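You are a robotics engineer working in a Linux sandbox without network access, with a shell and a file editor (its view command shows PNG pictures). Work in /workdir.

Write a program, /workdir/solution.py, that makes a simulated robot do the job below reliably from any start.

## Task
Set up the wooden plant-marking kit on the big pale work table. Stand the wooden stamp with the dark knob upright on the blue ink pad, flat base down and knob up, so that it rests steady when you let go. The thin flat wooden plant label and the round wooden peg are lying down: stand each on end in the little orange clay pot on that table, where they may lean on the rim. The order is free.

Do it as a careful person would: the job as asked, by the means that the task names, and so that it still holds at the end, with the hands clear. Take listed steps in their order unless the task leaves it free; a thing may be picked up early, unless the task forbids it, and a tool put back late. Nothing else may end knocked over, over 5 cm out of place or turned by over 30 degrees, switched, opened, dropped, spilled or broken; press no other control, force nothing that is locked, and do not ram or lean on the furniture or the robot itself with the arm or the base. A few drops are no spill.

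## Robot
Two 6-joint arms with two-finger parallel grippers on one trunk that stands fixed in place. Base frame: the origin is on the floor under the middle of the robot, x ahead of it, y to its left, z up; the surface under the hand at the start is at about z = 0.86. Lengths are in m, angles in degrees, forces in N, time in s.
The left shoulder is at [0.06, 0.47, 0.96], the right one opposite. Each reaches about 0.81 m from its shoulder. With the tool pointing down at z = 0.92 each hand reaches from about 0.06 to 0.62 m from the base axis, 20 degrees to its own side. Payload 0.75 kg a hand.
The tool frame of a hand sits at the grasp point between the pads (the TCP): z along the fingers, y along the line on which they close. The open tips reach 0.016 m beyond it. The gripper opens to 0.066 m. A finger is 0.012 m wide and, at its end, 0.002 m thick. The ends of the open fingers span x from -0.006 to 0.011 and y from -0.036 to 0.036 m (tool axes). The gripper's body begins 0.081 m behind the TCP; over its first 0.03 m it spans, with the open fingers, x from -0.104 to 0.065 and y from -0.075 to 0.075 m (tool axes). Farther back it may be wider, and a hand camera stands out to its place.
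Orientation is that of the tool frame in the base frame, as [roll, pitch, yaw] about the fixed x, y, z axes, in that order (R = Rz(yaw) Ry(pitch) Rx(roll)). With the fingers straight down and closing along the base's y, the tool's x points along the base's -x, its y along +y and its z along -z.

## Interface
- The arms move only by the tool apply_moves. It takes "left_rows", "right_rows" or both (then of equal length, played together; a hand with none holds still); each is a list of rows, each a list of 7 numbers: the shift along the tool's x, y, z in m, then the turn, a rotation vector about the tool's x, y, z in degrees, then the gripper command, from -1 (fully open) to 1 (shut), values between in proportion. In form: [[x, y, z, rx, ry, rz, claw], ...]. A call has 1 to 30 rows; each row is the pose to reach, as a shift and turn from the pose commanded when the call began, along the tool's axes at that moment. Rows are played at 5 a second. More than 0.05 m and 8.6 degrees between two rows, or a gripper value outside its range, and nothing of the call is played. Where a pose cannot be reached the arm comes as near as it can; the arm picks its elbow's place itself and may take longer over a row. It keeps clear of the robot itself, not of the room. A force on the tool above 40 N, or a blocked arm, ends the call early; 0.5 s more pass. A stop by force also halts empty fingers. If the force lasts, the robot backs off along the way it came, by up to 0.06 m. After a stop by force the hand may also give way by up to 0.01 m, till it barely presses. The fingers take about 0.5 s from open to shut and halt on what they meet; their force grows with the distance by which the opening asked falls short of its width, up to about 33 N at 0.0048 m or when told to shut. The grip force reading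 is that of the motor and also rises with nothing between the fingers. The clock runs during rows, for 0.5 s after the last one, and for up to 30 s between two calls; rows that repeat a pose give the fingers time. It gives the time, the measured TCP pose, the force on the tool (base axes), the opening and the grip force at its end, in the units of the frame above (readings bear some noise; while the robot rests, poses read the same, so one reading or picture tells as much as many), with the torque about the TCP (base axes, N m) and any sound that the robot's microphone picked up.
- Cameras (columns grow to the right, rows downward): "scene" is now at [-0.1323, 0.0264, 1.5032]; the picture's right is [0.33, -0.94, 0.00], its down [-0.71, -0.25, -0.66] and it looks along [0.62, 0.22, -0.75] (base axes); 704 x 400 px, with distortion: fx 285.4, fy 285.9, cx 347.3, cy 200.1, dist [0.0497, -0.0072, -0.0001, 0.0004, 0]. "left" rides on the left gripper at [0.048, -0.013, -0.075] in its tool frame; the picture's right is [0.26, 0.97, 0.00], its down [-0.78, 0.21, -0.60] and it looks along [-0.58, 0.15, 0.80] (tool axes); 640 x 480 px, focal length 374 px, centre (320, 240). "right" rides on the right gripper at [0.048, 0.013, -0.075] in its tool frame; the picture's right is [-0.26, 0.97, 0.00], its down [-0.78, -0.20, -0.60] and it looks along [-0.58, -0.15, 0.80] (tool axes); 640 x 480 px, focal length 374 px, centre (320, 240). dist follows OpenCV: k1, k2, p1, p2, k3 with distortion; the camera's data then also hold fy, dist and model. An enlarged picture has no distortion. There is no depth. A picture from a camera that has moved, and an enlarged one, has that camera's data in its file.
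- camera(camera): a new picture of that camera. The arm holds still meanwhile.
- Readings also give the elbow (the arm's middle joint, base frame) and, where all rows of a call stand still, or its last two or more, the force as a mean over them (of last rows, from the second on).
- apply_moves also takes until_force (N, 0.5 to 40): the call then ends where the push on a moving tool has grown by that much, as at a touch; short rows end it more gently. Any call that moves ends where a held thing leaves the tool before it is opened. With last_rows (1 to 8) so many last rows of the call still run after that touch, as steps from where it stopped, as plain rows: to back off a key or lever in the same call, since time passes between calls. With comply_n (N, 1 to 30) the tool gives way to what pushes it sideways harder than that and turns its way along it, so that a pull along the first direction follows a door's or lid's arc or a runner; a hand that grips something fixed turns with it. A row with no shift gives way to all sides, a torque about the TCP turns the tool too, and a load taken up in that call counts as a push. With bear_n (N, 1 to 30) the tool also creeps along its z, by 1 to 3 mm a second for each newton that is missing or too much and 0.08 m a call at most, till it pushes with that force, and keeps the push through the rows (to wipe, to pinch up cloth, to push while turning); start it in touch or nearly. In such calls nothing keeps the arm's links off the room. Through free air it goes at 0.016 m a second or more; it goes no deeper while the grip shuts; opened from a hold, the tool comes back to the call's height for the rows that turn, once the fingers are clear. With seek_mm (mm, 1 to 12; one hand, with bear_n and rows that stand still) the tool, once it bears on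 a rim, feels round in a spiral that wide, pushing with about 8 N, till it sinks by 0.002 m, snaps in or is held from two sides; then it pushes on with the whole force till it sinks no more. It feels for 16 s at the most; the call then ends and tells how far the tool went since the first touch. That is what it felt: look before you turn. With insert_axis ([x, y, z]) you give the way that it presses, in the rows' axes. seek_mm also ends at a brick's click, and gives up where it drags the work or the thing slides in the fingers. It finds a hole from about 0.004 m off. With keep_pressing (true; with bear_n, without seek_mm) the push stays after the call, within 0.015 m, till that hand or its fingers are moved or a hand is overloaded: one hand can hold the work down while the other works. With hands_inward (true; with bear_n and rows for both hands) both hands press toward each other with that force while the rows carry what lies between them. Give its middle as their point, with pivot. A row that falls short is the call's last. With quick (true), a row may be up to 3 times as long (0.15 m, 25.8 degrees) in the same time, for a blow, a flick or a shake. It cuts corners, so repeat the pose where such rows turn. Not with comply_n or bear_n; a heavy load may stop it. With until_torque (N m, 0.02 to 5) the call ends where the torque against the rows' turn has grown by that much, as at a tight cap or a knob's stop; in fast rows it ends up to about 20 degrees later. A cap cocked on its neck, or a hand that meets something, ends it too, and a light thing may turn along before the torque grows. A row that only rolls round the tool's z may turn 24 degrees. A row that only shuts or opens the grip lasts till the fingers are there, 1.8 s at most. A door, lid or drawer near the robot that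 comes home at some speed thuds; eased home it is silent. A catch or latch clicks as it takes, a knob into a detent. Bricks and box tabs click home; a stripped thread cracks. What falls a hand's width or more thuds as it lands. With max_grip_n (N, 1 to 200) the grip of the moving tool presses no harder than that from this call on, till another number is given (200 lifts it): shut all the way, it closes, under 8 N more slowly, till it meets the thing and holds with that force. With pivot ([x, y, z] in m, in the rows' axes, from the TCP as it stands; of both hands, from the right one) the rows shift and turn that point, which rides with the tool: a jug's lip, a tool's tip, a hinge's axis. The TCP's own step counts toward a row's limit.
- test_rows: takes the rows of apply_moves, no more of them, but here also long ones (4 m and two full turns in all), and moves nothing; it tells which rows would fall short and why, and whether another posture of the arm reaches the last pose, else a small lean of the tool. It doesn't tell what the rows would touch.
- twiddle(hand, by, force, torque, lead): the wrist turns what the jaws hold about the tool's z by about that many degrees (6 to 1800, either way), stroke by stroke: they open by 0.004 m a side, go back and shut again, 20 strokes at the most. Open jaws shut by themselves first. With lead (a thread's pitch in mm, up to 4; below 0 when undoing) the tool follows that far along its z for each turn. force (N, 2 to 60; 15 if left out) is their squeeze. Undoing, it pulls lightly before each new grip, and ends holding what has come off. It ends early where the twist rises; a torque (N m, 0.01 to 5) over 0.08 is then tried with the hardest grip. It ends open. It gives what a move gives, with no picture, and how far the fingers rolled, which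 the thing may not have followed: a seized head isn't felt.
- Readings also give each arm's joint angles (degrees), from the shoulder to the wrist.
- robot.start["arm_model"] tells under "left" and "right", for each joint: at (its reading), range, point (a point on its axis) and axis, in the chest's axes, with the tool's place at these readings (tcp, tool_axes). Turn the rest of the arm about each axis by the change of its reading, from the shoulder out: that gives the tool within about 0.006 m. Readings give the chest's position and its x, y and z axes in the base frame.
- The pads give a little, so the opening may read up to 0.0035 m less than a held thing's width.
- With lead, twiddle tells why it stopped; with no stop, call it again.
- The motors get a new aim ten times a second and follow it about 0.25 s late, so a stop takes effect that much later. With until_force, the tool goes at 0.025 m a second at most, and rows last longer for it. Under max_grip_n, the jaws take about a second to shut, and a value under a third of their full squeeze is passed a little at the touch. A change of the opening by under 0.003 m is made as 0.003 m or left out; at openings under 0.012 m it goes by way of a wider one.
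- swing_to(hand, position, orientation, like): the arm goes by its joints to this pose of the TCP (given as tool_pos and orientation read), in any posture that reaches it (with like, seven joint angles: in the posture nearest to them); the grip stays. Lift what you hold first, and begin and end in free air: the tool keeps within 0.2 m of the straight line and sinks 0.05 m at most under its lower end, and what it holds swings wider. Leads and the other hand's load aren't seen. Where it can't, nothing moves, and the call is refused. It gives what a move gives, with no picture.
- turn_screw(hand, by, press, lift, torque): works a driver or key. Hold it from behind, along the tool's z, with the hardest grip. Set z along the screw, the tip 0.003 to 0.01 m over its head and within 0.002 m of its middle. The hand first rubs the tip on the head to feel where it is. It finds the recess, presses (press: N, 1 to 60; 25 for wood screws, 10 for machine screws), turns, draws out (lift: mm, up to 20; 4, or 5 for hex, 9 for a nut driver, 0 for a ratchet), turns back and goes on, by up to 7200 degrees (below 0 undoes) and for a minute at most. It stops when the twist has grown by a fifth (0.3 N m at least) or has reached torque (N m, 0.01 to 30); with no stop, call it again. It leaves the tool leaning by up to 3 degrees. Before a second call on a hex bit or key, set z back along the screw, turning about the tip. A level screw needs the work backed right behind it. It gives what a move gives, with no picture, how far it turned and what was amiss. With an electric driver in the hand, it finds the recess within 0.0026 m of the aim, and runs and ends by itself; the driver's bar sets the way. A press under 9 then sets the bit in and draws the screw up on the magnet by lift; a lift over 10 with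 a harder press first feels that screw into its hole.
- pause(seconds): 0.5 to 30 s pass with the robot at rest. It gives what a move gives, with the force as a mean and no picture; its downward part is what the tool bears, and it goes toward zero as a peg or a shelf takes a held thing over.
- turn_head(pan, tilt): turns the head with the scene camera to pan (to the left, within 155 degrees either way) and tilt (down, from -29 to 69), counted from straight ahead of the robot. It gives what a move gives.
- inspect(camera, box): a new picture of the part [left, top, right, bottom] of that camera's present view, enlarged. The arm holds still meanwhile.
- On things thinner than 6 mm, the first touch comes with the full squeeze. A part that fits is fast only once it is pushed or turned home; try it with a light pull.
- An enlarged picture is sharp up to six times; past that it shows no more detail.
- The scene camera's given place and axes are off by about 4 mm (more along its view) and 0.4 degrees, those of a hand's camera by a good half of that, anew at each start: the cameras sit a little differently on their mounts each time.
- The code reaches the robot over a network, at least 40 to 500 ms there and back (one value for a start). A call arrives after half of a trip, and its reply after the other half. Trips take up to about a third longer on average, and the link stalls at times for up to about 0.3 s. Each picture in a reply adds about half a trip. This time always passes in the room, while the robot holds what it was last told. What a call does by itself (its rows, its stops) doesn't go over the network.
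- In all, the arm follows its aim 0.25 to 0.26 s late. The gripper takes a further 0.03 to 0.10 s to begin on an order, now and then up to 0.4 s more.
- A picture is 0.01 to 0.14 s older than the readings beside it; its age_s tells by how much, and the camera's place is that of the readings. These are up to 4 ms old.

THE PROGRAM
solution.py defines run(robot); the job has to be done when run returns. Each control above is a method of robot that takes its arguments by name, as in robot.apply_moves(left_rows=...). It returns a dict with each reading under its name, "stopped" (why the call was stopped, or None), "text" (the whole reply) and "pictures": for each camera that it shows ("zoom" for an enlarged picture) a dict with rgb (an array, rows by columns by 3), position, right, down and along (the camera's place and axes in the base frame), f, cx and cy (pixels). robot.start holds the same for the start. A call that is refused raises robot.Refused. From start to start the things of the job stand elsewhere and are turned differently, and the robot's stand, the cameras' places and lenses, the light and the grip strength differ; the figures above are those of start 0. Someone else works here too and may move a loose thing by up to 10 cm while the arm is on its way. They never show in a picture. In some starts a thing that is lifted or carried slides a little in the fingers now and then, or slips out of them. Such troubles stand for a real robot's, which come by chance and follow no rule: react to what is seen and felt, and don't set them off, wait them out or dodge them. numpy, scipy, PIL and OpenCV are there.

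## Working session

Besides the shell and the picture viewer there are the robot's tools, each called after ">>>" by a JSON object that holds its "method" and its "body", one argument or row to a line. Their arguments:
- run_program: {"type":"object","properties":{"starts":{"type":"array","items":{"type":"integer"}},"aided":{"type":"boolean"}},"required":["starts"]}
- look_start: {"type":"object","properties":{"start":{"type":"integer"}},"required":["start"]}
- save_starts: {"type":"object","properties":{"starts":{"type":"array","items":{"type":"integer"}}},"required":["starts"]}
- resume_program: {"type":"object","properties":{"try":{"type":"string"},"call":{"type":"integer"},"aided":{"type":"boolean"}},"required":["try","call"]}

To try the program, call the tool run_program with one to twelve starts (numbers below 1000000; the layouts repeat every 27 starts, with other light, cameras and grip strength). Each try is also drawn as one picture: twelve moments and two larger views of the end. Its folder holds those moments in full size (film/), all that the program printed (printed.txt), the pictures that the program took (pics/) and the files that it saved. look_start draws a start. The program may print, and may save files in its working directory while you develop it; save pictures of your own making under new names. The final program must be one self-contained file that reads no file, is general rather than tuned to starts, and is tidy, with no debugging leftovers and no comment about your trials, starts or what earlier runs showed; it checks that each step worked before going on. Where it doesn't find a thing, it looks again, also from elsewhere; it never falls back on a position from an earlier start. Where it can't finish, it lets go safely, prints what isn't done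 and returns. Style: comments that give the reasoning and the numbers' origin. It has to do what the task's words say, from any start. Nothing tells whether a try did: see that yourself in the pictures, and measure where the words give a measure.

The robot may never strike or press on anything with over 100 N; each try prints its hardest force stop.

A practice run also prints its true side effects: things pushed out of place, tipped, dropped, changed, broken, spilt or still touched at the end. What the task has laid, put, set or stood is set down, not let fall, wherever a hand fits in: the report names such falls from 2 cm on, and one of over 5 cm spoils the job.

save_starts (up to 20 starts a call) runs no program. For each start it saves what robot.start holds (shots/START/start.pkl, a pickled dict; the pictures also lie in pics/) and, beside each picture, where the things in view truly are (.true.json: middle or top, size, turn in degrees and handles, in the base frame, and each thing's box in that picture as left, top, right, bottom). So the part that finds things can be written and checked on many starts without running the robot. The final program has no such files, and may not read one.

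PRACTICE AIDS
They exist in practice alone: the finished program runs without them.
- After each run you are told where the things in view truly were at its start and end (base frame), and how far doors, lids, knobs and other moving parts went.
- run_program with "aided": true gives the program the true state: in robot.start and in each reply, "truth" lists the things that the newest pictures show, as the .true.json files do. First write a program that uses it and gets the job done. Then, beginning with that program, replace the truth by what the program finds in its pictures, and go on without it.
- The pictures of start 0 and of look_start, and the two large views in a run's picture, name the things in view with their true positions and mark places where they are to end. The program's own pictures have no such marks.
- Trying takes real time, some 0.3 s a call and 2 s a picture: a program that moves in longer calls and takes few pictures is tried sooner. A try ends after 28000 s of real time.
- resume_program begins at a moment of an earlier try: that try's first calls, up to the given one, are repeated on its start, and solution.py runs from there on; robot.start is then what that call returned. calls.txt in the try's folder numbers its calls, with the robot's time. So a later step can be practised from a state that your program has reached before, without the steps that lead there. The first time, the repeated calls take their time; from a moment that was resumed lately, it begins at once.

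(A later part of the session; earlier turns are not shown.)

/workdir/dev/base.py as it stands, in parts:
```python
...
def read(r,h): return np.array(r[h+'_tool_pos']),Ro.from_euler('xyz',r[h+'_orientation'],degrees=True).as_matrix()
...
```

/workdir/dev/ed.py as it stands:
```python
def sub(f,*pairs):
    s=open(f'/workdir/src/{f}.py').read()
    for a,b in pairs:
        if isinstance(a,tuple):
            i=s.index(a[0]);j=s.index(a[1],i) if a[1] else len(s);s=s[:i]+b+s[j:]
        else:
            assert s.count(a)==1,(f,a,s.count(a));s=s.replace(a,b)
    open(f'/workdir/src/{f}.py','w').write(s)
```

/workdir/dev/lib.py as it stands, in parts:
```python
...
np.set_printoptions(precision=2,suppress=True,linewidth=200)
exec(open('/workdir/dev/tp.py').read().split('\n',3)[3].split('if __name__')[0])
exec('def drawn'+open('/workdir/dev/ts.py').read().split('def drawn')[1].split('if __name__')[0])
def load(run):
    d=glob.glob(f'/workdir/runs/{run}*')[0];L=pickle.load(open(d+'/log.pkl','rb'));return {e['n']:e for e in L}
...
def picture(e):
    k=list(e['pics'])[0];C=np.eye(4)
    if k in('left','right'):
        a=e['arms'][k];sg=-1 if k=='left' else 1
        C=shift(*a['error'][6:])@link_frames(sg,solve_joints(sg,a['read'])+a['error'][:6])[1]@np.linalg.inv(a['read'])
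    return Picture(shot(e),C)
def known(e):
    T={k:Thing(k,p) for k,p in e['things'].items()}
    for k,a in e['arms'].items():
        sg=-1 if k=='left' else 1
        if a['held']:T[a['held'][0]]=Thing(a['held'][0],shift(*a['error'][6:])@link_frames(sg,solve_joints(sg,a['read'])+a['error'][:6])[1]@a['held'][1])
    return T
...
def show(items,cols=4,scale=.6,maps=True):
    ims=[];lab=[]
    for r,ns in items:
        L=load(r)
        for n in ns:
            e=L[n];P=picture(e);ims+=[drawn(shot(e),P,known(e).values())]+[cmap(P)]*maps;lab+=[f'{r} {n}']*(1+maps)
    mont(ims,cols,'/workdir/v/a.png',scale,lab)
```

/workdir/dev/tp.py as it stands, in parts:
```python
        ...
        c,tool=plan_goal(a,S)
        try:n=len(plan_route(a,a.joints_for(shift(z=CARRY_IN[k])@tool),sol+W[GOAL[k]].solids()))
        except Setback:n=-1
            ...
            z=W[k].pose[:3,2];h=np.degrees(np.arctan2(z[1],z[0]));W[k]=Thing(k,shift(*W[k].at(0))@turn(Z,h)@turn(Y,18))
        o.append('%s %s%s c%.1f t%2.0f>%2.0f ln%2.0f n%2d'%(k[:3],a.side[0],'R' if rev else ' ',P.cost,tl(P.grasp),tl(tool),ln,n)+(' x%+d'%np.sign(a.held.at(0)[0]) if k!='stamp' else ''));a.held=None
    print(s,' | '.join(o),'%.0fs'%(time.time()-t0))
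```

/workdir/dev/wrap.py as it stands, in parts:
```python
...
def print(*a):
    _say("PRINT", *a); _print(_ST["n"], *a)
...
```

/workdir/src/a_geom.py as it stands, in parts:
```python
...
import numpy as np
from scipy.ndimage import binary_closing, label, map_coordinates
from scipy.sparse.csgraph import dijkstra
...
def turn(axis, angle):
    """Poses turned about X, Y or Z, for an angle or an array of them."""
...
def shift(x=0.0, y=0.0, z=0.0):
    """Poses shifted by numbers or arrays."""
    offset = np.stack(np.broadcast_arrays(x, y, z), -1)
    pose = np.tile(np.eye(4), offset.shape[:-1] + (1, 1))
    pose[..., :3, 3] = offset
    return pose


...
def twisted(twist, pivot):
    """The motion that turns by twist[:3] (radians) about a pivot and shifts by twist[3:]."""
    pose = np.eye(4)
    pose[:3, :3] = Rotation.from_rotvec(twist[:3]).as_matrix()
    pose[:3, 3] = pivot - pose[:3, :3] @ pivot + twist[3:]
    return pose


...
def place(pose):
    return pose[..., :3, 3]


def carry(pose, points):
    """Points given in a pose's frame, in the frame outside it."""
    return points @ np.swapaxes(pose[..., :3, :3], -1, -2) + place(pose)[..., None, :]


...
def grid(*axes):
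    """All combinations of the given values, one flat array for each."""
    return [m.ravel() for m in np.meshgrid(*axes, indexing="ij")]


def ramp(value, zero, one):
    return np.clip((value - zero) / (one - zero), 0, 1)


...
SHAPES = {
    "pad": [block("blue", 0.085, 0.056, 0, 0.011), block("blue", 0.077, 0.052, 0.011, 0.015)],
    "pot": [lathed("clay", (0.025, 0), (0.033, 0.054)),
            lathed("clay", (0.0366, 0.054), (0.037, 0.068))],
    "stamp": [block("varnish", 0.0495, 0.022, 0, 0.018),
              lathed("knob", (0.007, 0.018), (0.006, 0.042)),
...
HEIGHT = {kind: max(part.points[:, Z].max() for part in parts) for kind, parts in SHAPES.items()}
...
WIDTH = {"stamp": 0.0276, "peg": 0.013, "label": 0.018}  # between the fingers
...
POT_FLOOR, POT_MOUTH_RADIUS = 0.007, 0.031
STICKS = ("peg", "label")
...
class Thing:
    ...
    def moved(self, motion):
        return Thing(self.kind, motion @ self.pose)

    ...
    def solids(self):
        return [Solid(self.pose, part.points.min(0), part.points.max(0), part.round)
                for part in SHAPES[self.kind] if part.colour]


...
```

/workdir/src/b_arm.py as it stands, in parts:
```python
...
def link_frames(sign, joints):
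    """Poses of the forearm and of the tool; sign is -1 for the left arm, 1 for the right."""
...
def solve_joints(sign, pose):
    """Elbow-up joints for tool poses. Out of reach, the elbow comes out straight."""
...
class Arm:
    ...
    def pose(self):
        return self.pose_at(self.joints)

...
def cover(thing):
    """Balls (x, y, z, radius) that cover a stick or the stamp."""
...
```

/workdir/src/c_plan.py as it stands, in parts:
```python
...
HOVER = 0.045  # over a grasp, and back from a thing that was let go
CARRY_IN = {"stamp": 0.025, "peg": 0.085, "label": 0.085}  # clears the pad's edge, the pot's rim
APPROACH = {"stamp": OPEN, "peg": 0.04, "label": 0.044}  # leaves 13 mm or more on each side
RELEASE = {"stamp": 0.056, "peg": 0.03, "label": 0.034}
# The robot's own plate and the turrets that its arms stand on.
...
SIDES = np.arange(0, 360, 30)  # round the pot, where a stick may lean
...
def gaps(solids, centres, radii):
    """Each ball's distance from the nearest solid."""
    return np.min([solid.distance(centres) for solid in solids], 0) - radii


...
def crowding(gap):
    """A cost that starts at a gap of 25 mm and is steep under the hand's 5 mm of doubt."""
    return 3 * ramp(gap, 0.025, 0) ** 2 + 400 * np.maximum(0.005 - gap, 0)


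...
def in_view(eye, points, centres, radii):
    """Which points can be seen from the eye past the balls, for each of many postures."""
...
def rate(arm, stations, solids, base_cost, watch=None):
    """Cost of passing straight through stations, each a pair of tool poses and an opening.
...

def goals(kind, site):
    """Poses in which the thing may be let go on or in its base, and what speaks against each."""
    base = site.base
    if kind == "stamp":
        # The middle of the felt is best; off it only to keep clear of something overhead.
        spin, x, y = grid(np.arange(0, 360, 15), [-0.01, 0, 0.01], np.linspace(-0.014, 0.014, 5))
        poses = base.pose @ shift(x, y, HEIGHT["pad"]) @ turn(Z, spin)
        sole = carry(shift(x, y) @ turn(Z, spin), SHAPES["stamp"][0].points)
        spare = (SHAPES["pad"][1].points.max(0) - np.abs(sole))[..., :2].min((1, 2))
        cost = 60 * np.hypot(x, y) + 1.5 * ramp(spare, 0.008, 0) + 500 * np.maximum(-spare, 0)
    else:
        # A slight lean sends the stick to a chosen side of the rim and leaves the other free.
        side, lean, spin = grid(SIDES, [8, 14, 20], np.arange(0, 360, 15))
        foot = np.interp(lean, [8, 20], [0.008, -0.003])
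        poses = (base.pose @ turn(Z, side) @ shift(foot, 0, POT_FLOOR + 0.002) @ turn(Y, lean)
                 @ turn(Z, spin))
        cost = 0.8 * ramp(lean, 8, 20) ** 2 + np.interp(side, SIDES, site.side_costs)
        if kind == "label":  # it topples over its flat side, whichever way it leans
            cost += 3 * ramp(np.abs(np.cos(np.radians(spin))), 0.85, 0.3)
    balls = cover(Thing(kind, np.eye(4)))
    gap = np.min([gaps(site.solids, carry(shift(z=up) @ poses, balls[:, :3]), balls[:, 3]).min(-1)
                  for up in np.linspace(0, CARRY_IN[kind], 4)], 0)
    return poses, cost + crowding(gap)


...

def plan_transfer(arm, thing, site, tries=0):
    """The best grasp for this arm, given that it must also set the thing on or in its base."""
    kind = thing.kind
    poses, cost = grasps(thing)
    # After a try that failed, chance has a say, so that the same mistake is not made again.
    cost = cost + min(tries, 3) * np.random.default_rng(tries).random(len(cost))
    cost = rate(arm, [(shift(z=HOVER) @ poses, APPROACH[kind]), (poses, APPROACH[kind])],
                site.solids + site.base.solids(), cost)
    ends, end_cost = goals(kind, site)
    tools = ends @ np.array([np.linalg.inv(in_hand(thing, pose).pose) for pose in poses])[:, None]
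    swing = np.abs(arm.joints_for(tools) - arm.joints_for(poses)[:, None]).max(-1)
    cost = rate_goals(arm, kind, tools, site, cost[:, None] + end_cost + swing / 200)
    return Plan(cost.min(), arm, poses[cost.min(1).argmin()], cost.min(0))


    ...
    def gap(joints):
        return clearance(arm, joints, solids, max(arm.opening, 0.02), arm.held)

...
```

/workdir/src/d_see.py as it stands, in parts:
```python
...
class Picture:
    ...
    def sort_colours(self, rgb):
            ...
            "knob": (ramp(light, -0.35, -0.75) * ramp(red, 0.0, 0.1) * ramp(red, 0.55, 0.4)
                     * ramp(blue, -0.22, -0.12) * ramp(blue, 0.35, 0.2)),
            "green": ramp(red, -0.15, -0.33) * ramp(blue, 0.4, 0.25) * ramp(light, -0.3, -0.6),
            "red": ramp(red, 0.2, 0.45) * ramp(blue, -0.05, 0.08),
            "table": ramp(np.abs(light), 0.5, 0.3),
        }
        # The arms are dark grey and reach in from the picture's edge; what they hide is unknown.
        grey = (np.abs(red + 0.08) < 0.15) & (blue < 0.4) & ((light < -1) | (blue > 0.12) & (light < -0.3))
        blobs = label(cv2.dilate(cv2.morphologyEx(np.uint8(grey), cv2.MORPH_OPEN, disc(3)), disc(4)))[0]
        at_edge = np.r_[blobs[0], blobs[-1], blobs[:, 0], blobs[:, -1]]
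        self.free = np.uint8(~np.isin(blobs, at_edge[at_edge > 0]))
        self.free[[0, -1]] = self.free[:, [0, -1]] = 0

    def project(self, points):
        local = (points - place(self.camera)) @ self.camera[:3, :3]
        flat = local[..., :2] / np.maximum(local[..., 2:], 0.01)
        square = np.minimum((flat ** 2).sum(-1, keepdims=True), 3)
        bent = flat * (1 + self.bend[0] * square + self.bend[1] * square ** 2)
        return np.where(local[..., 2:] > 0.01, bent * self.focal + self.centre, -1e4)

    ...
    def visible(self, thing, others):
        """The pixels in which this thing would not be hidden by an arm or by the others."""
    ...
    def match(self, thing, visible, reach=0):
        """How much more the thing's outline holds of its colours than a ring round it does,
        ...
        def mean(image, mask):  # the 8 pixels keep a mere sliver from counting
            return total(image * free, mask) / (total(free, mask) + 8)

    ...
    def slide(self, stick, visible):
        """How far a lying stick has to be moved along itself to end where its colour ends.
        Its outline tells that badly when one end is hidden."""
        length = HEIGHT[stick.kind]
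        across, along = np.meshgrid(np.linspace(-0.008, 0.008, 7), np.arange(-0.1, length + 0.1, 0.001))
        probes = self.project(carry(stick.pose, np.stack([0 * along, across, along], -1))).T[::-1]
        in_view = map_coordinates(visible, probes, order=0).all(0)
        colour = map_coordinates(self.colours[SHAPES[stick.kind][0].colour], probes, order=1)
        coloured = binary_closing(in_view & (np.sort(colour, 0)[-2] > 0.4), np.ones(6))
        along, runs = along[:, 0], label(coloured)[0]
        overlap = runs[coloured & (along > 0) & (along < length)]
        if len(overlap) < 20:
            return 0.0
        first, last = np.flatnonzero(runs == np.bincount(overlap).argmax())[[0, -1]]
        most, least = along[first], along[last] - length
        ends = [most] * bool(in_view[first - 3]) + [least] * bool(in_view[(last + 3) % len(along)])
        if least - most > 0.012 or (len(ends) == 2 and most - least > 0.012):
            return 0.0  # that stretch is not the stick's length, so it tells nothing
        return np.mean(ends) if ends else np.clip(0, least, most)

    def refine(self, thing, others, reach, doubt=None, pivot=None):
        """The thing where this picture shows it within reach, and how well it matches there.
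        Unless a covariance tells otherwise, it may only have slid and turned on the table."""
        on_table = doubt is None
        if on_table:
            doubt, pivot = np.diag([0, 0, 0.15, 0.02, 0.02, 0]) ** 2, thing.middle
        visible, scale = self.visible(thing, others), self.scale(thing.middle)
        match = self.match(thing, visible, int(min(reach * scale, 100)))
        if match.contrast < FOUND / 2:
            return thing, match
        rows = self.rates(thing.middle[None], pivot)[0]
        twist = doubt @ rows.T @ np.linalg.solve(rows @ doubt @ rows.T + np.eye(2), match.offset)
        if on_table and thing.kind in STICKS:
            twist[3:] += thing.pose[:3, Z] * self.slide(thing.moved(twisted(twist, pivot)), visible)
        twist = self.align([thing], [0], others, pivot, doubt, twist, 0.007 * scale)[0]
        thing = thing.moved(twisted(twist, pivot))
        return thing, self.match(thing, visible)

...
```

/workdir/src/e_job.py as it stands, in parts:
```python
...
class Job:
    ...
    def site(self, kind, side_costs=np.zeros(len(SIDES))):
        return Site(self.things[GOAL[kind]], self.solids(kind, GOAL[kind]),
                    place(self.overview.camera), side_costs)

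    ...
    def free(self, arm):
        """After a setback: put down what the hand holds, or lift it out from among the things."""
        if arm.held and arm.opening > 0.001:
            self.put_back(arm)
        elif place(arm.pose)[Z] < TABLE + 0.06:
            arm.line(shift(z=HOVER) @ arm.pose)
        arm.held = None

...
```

View /workdir/v/a.png

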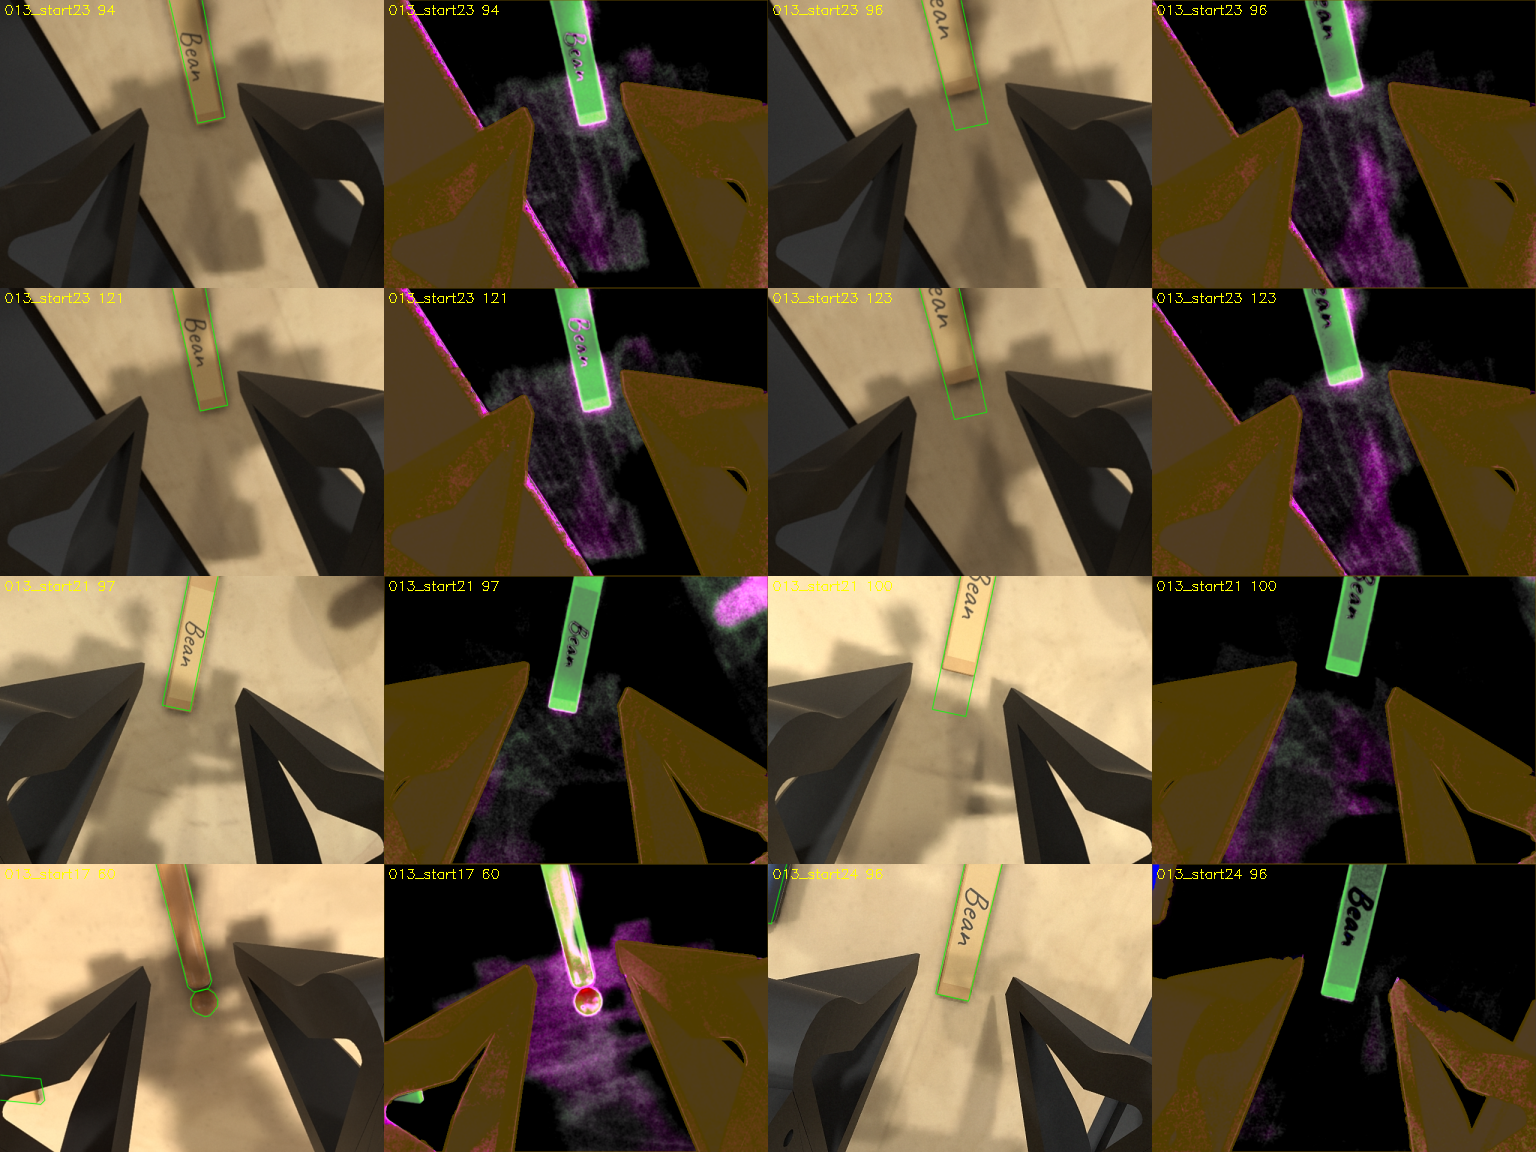

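```bash
cd /workdir && cat > /tmp/t.py <<'E'
exec(open('dev/lib.py').read())
for r,n,k in [('013_start23',94,'label'),('013_start23',96,'label'),('013_start23',123,'label'),('013_start21',97,'label'),('013_start21',100,'label'),('013_start17',60,'peg')]:
    e=load(r)[n];P=picture(e);T=known(e);stick=T[k];visible=P.visible(stick,list(T.values()));length=HEIGHT[k]
    across, along = np.meshgrid(np.linspace(-0.008, 0.008, 7), np.arange(-0.1, length + 0.1, 0.001))
    probes = P.project(carry(stick.pose, np.stack([0 * along, across, along], -1))).T[::-1]
    iv = map_coordinates(visible, probes, order=0).all(0)
    colour = map_coordinates(P.colours[SHAPES[stick.kind][0].colour], probes, order=1)
    c=np.sort(colour,0)[-2]
    s=P.slide(stick,visible)
    print(r,n,s,P.match(stick,visible).contrast,P.match(stick.moved(shift(*stick.pose[:3,2]*s)),visible).contrast);print(''.join(('%d'%min(9,x*10) if v else '.')+('|' if i in(99,99+length*1000) else '') for i,(x,v) in enumerate(zip(c,iv)))[70:])
E
python3 /tmp/t.py
```

```text
013_start23 94 0.025000000000000216 0.48559480905532837 0.44709575176239014
..............................|....................................................99999999999999999999999999999999999999999999999999999999999999999999|9998665556555454455544323433223232332332333343333333333332333333333232333323233334343333333344433444
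013_start23 96 -0.0009999999999998066 0.5459301471710205 0.5494343042373657
..............................|............................................................999999999999999999999999999999999999999999966545555543454444|3232222122222222223232222323344322213221232221212222221222212222221123232222223323223333433233334333
013_start23 123 -0.006999999999999812 0.5380653738975525 0.5958707332611084
..............................|............................................................999999999999999999999999999999999999999999984544545444333332|3322123222221212222323223333232322332332333343312222331232334332222111110101122232112223222222222333
013_start21 97 0.01600000000000021 0.688827320933342 0.6141284704208374
..............................|.....................................99999999999999999999999999999999999999999999999999999999999999999999999999999999999|9962223343344443433333342322223333433443232221224444433333323332211222122110112111121210122122121222
013_start21 100 -0.021999999999999825 0.6212166398763657 0.886012826114893
..............................|.................................................99999999999999999999999999999999999999999999999999000000000001224343322|33311122233442232222221223444433333333333232323334332323333333222222212232221211111.................
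013_start17 60 -0.01699999999999985 0.7279776260256767 0.7829428091645241
..............................|............................999999999999999999999999999999999999999999998679889989861003222467788979|4111110100011111111111111221111111111110001111111111111110000000000000000000000000000000000000000....
```

```bash
cd /workdir && cat > /tmp/e.py <<'E'
exec(open('dev/ed.py').read())
sub('d_see',
(("        coloured = binary_closing(in_view","    def refine"),
'''        along, colour = along[:, 0], np.sort(colour, 0)[-2]
        inside = in_view & (along > 0) & (along < length)
        if inside.sum() < 20:
            return 0.0
        # A hand's shadow has up to half of the stick's colour; the peg's neck leaves a gap.
        strong = colour > max(0.7 * np.percentile(colour[inside], 75), 0.35)
        runs = number_blobs(binary_closing(in_view & strong, np.ones(12)))[0]
        if np.count_nonzero(runs[inside]) < 20:
            return 0.0
        longest = 1 + np.bincount(runs[inside])[1:].argmax()
        first, last = np.flatnonzero(runs == longest)[[0, -1]]
        most, least = along[first], along[last] - length
        ends = [most] * bool(in_view[first - 3]) + [least] * bool(in_view[last + 3])
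        if least - most > 0.012 or (len(ends) == 2 and most - least > 0.012):
            return 0.0  # that stretch is not the stick's length, so it tells nothing
        slide = np.mean(ends) if ends else np.clip(0, least, most)
        here, there = (self.match(stick.moved(shift(*stick.pose[:3, Z] * by)), visible).contrast
                       for by in (0, slide))
        return slide if there > here - 0.01 else 0.0

'''),
("blobs = label(","blobs = number_blobs("))
sub('a_geom',("from scipy.ndimage import binary_closing, label, map_coordinates","from scipy.ndimage import binary_closing, label as number_blobs, map_coordinates"))
E
python3 /tmp/e.py; cat > /tmp/t.py <<'E'
exec(open('dev/lib.py').read())
import re
for d in sorted(glob.glob('runs/01[123]_*')+glob.glob('runs/009_*')):
    r=d.split('/')[1];L=pickle.load(open(d+'/log.pkl','rb'));L={e['n']:e for e in L};o=[]
    for l in open(d+'/events.txt'):
        w=l.split()
        if len(w)>4 and w[2]=='look' and w[4] in STICKS and "'%s'"%w[4] in l:
            e=L[int(w[0])];T=known(e);k=w[4];P=picture(e)
            v=re.findall(r'-?\d+\.\d*',l.split(']',1)[1]);v=np.array(v[:6],float)
            a=e['arms'][w[3]];piv=place(shift(*a['error'][6:])@link_frames(-1 if w[3]=='left' else 1,solve_joints(-1 if w[3]=='left' else 1,a['read'])+a['error'][:6])[1])
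            P.camera=twisted(np.r_[np.radians(v[3:]),v[:3]/1000],piv)@P.camera
            s=P.slide(T[k],P.visible(T[k],list(T.values())));o.append('%s%s:%.0f'%(k[0],w[0],s*1000) if abs(s)>.0045 else '.')
    print(r,' '.join(o))
E
python3 /tmp/t.py
```

```text
009_start4 . . . . . .
009_start5 . . . . . .
009_start6 . . . . . . .
009_start7 . . . . l97:68 l100:68
009_start8 . . . . . . . . . .
009_start9 . . . . . .
011_start10 . . . . . .
011_start11 . . . . . . .
011_start12 . . . . . .
011_start13 . . . . . . .
011_start14 . . . . . . . . .
011_start15 . . . . . .
011_start16 . . . . . .
011_start18 . . . . . . . .
012_start17 . . p60:-25 . . . . . .
012_start19 . . . . . .
012_start20 . . . . . . .
012_start21 . p52:5 p57:8 . . .
012_start22 . . . . . .
012_start23 . . . . . .
012_start24 . . . . l112:19 l116:14 . l138:25 l142:20 l144:20 l164:25 l168:19 l170:19 l191:26 l195:19 l197:19 l219:17 l223:12 l225:12 . . . . . . . . . . . . . . . . . .
012_start25 . . p57:-18 . . .
012_start26 . . . . . . .
013_start14 . . . . . . .
013_start16 . . . . . . . . .
013_start17 . . . . . .
013_start21 . . . . . l100:-22
013_start22 . . . . . .
013_start23 . . . . . l96:-17 . . l123:-17
013_start24 . . . . . . . . .
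013_start3 . . . . . .
```

```bash
cd /workdir && python3 -c "
exec(open('dev/lib.py').read())
show([('009_start7',[97,100]),('012_start17',[60]),('012_start25',[57]),('012_start21',[57]),('013_start17',[60])],4,.6,True)"
```

```text
(no output)
```

View /workdir/v/a.png

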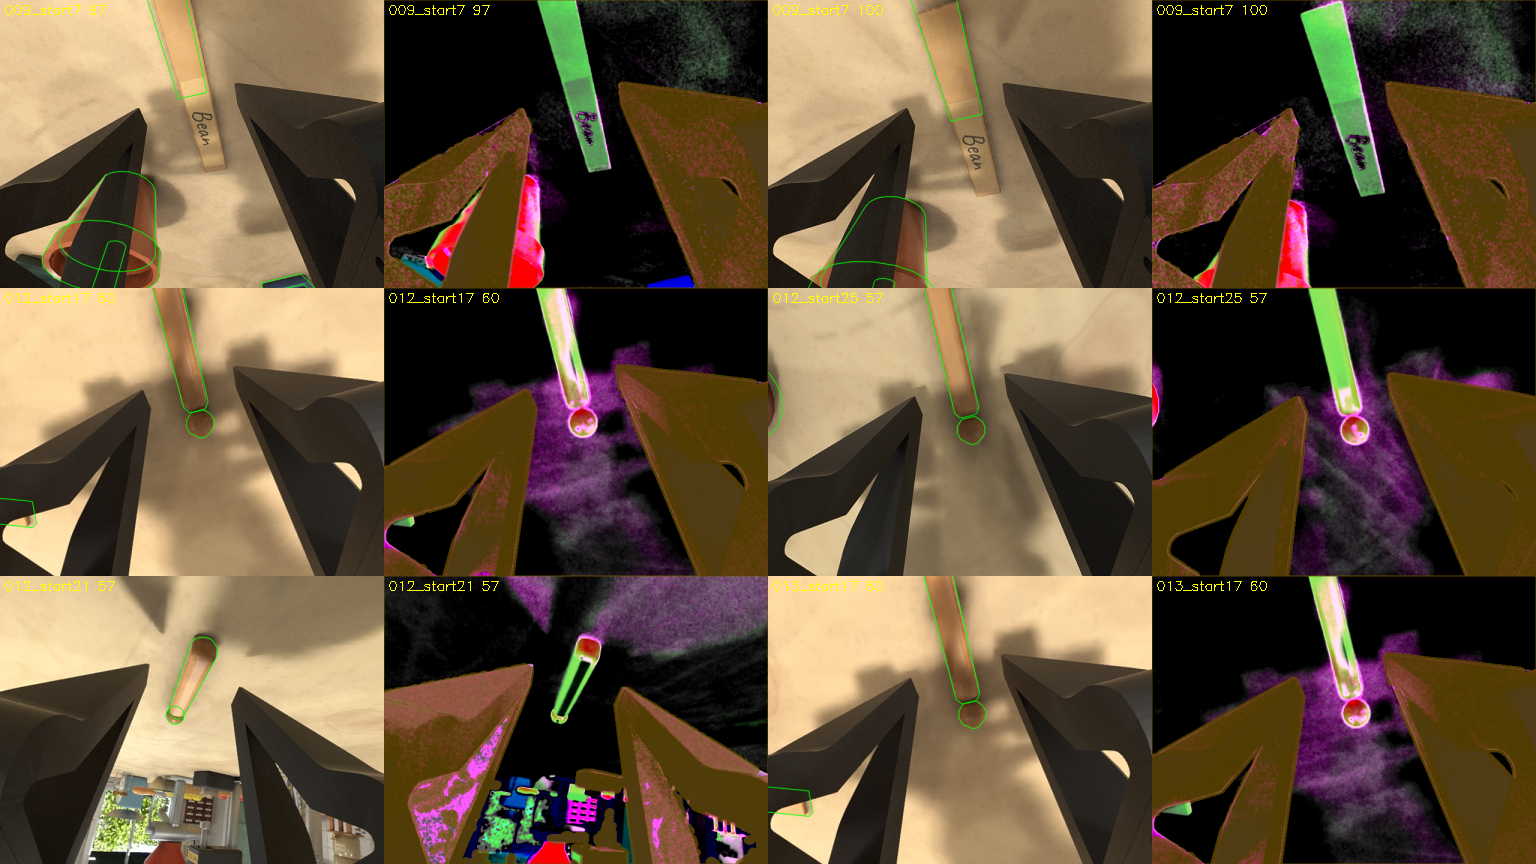

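```bash
cd /workdir && cat > /tmp/e.py <<'E'
exec(open('dev/ed.py').read())
sub('d_see',
("        colour = map_coordinates(self.colours[SHAPES[stick.kind][0].colour], probes, order=1)\n",
'''        # In a hand's shadow the peg's ball turns as red as the clay.
        names = ("wood", "clay") if stick.kind == "peg" else ("pale",)
        colour = sum(map_coordinates(self.colours[name], probes, order=1) for name in names).clip(0, 1)
'''))
sub('c_plan',
('CARRY_IN = {"stamp": 0.025, "peg": 0.085, "label": 0.085}  # clears the pad\'s edge, the pot\'s rim\n',
 'LAST = 0.01  # the last bit over a goal, which is gone straight down by feel\n'
 'CARRY_IN = {"stamp": 0.03, "peg": 0.075, "label": 0.075}  # the way before it, for sticks from over the rim\n'),
('RELEASE = {"stamp": 0.056,','RELEASE = {"stamp": 0.046,'),
(("def goals(kind","def plan_transfer"),
'''def lead_in(kind, tool, distance):
    """The tool that far back on its way to a goal: a stick comes straight down into the pot,
    the stamp along the fingers, which gets it under a crank handle."""
    return shift(z=LAST) @ (shift(z=distance) @ tool if kind in STICKS else tool @ shift(z=-distance))


def goals(kind, site):
    """Poses in which the thing may be let go on or in its base, and what speaks against each."""
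    base = site.base
    if kind == "stamp":
        # The middle of the felt is best; off it only to keep clear of something overhead.
        spin, x, y = grid(np.arange(0, 360, 15), [-0.01, 0, 0.01], np.linspace(-0.012, 0.012, 5))
        poses = base.pose @ shift(x, y, HEIGHT["pad"]) @ turn(Z, spin)
        sole = carry(shift(x, y) @ turn(Z, spin), SHAPES["stamp"][0].points)
        spare = (SHAPES["pad"][1].points.max(0) - np.abs(sole))[..., :2].min((1, 2))
        cost = 60 * np.hypot(x, y) + 1.5 * ramp(spare, 0.008, 0) + 800 * np.maximum(-spare, 0)
        heights = [0, LAST]
    else:
        # A lean sends the stick to a chosen side of the rim and leaves the other free. The peg
        # rights itself from up to 7 degrees, so it leans further. At the rim both are 21 mm out.
        side, lean, spin = grid(SIDES, [13, 17, 21] if kind == "peg" else [8, 14, 20], np.arange(0, 360, 15))
        foot = 0.021 - (HEIGHT["pot"] - POT_FLOOR) * np.tan(np.radians(lean))
        poses = (base.pose @ turn(Z, side) @ shift(foot, 0, POT_FLOOR + 0.002) @ turn(Y, lean)
                 @ turn(Z, spin))
        cost = 0.8 * ramp(lean, lean.min(), lean.max()) ** 2 + np.interp(side, SIDES, site.side_costs)
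        if kind == "label":  # it topples over its flat side, whichever way it leans
            cost += 3 * ramp(np.abs(np.cos(np.radians(spin))), 0.85, 0.3)
        heights = np.linspace(0, LAST + CARRY_IN[kind], 5)
    balls = cover(Thing(kind, np.eye(4)))
    gap = np.min([gaps(site.solids, carry(shift(z=up) @ poses, balls[:, :3]), balls[:, 3]).min(-1)
                  for up in heights], 0)
    return poses, cost + crowding(gap)


def rate_goals(arm, kind, tools, site, base_cost):
    """Cost of bringing the tool to these poses, letting go and drawing back. Just before,
    the head camera should see the base, and over the pot the stick as well."""
    marks = SHAPES[site.base.kind][1].points
    if kind in STICKS:
        marks = np.r_[marks[20::4], [(0, 0, z) for z in (0.02, 0.1, 0.13, 0.16)]]
    stations = [(lead_in(kind, tools, CARRY_IN[kind]), WIDTH[kind]),
                (lead_in(kind, tools, CARRY_IN[kind] / 3), WIDTH[kind]),
                (tools, RELEASE[kind]), (tools @ shift(z=-HOVER), RELEASE[kind])]
    return rate(arm, stations, site.solids + site.base.solids(), base_cost,
                (site.eye, carry(site.base.pose, marks)))


'''))
E
python3 /tmp/e.py; python3 /tmp/t.py | grep :; sed -i 's/shift(z=CARRY_IN\[k\])@tool/lead_in(k,tool,CARRY_IN[k])/' dev/tp.py
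python3 - <<'E'
s=open('/workdir/dev/tp.py').read()
s=s.replace("if k!='stamp' else ''))","if k!='stamp' else ' %s %.0f'%((lambda m:((place(m)[:2]*1000).round(),np.degrees(np.arctan2(m[1,0],m[0,0]))%180))(np.linalg.inv(W['pad'].pose)@W[k].pose))))")
open('/workdir/dev/tp.py','w').write(s)
E
python3 dev/tp.py
```

```text
009_start7 . . . . l97:68 l100:68
012_start24 . . . . l112:19 l116:14 . l138:25 l142:20 l144:20 l164:25 l168:19 l170:19 l191:26 l195:19 l197:19 l219:17 l223:12 l225:12 . . . . . . . . . . . . . . . . . .
013_start21 . . . . . l100:-22
013_start23 . . . . . l96:-17 . . l123:-17
0 sta l  c0.5 t40>40 ln 0 n19 [0. 0.] 165 | peg r  c2.1 t20>57 ln13 n17 x+1 | lab r  c2.1 t20>78 ln 8 n38 x+1 3s
1 sta l  c0.3 t20>20 ln 0 n11 [0. 0.] 15 | peg r  c1.8 t28>49 ln13 n25 x+1 | lab r  c2.6 t28>54 ln 8 n26 x+1 3s
2 sta l  c0.1 t10>10 ln 0 n 5 [0. 0.] 0 | peg lR c2.0 t10>67 ln13 n25 x+1 | lab l  c1.8 t20>78 ln 8 n26 x+1 3s
3 sta l  c0.2 t10>10 ln 0 n 5 [-0.  0.] 15 | peg lR c1.8 t28>50 ln13 n18 x+1 | lab lR c3.2 t20>62 ln 8 n27 x+1 3s
4 sta l  c0.5 t40>40 ln 0 n20 [0. 0.] 165 | peg lR c1.7 t20>59 ln13 n22 x+1 | lab l  c1.8 t28>54 ln 8 n22 x+1 3s
5 sta l  c0.2 t20>20 ln 0 n14 [0. 0.] 15 | peg lR c1.9 t20>57 ln13 n31 x+1 | lab l  c1.8 t20>78 ln 8 n25 x+1 3s
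6 sta l  c0.5 t40>40 ln 0 n16 [0. 0.] 15 | peg r  c2.0 t28>75 ln13 n24 x+1 | lab l  c1.9 t28>70 ln 8 n37 x+1 3s
7 sta l  c0.2 t20>20 ln 0 n 7 [0. 0.] 15 | peg r  c1.8 t20>57 ln13 n23 x+1 | lab r  c2.0 t 0>98 ln 8 n32 x+1 2s
8 sta l  c0.3 t30>30 ln 0 n10 [0. 0.] 15 | peg l  c1.8 t20>57 ln13 n23 x+1 | lab l  c1.9 t20>78 ln 8 n39 x+1 2s
9 sta l  c0.2 t10>10 ln 0 n 8 [-0.  0.] 15 | peg rR c1.8 t20>59 ln13 n25 x+1 | lab lR c2.8 t28>54 ln 8 n35 x+1 3s
10 sta l  c0.2 t20>20 ln 0 n 6 [-0.  0.] 15 | peg rR c2.0 t20>57 ln13 n29 x+1 | lab rR c2.9 t10>88 ln 8 n29 x+1 3s
11 sta l  c0.1 t10>10 ln 0 n 8 [0. 0.] 165 | peg rR c3.1 t10>87 ln13 n34 x+1 | lab rR c3.6 t35>47 ln 8 n28 x+1 3s
12 sta l  c0.2 t10>10 ln 0 n12 [0. 0.] 15 | peg lR c1.7 t10>67 ln13 n21 x+1 | lab lR c2.8 t 0>98 ln 8 n24 x+1 3s
13 sta l  c0.4 t40>40 ln 0 n13 [0. 0.] 165 | peg rR c1.9 t20>57 ln13 n29 x+1 | lab r  c2.4 t20>78 ln 8 n31 x+1 3s
14 sta l  c0.3 t10>10 ln 0 n10 [0. 0.] 15 | peg r  c2.8 t35>44 ln13 n22 x+1 | lab r  c2.6 t20>63 ln 8 n20 x+1 2s
15 sta l  c0.5 t20>20 ln 0 n12 [-0. -0.] 15 | peg lR c1.8 t20>57 ln13 n18 x+1 | lab l  c1.7 t20>62 ln 8 n24 x+1 3s
16 sta l  c0.2 t10>10 ln 0 n 5 [0. 0.] 15 | peg r  c4.5 t35>53 ln13 n34 x+1 | lab r  c3.8 t20>77 ln 8 n34 x+1 3s
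17 sta l  c1.9 t30>30 ln 0 n17 [0. 6.] 180 | peg r  c1.9 t20>57 ln13 n26 x+1 | lab l  c3.1 t28>54 ln 8 n32 x+1 3s
18 sta l  c0.4 t10>10 ln 0 n 9 [-0.  0.] 15 | peg lR c1.8 t20>57 ln13 n27 x+1 | lab l  c1.7 t20>78 ln 8 n26 x+1 3s
19 sta l  c0.4 t10>10 ln 0 n13 [-0. -0.] 15 | peg rR c2.6 t20>57 ln13 n29 x+1 | lab l  c2.5 t28>69 ln 8 n27 x+1 2s
20 sta r  c0.1 t30>30 ln 0 n 5 [0. 0.] 0 | peg rR c2.0 t10>67 ln13 n21 x+1 | lab r  c2.1 t28>54 ln 8 n26 x+1 3s
21 sta l  c0.2 t20>20 ln 0 n 6 [0. 0.] 15 | peg lR c7.4 t28>72 ln13 n30 x-1 | lab l  c8.2 t35>51 ln 8 n23 x+1 2s
22 sta l  c10.4 t70>70 ln 0 n36 [10. -6.] 15 | peg rR c1.7 t20>57 ln13 n20 x+1 | lab r  c2.2 t28>54 ln 8 n26 x+1 3s
23 sta l  c0.3 t10>10 ln 0 n 7 [0. 0.] 15 | peg r  c2.0 t10>67 ln13 n25 x+1 | lab r  c2.6 t20>63 ln 8 n29 x+1 3s
24 sta l  c0.2 t30>30 ln 0 n15 [0. 0.] 15 | peg lR c2.1 t10>67 ln13 n29 x+1 | lab l  c2.5 t35>47 ln 8 n27 x+1 3s
25 sta l  c0.2 t10>10 ln 0 n10 [0. 0.] 165 | peg r  c2.4 t28>50 ln13 n32 x+1 | lab l  c2.8 t20>78 ln 8 n30 x+1 3s
26 sta l  c0.3 t30>30 ln 0 n10 [-0.  0.] 180 | peg rR c2.4 t 0>73 ln17 n21 x+1 | lab l  c4.1 t10>72 ln 8 n34 x+1 2s
```

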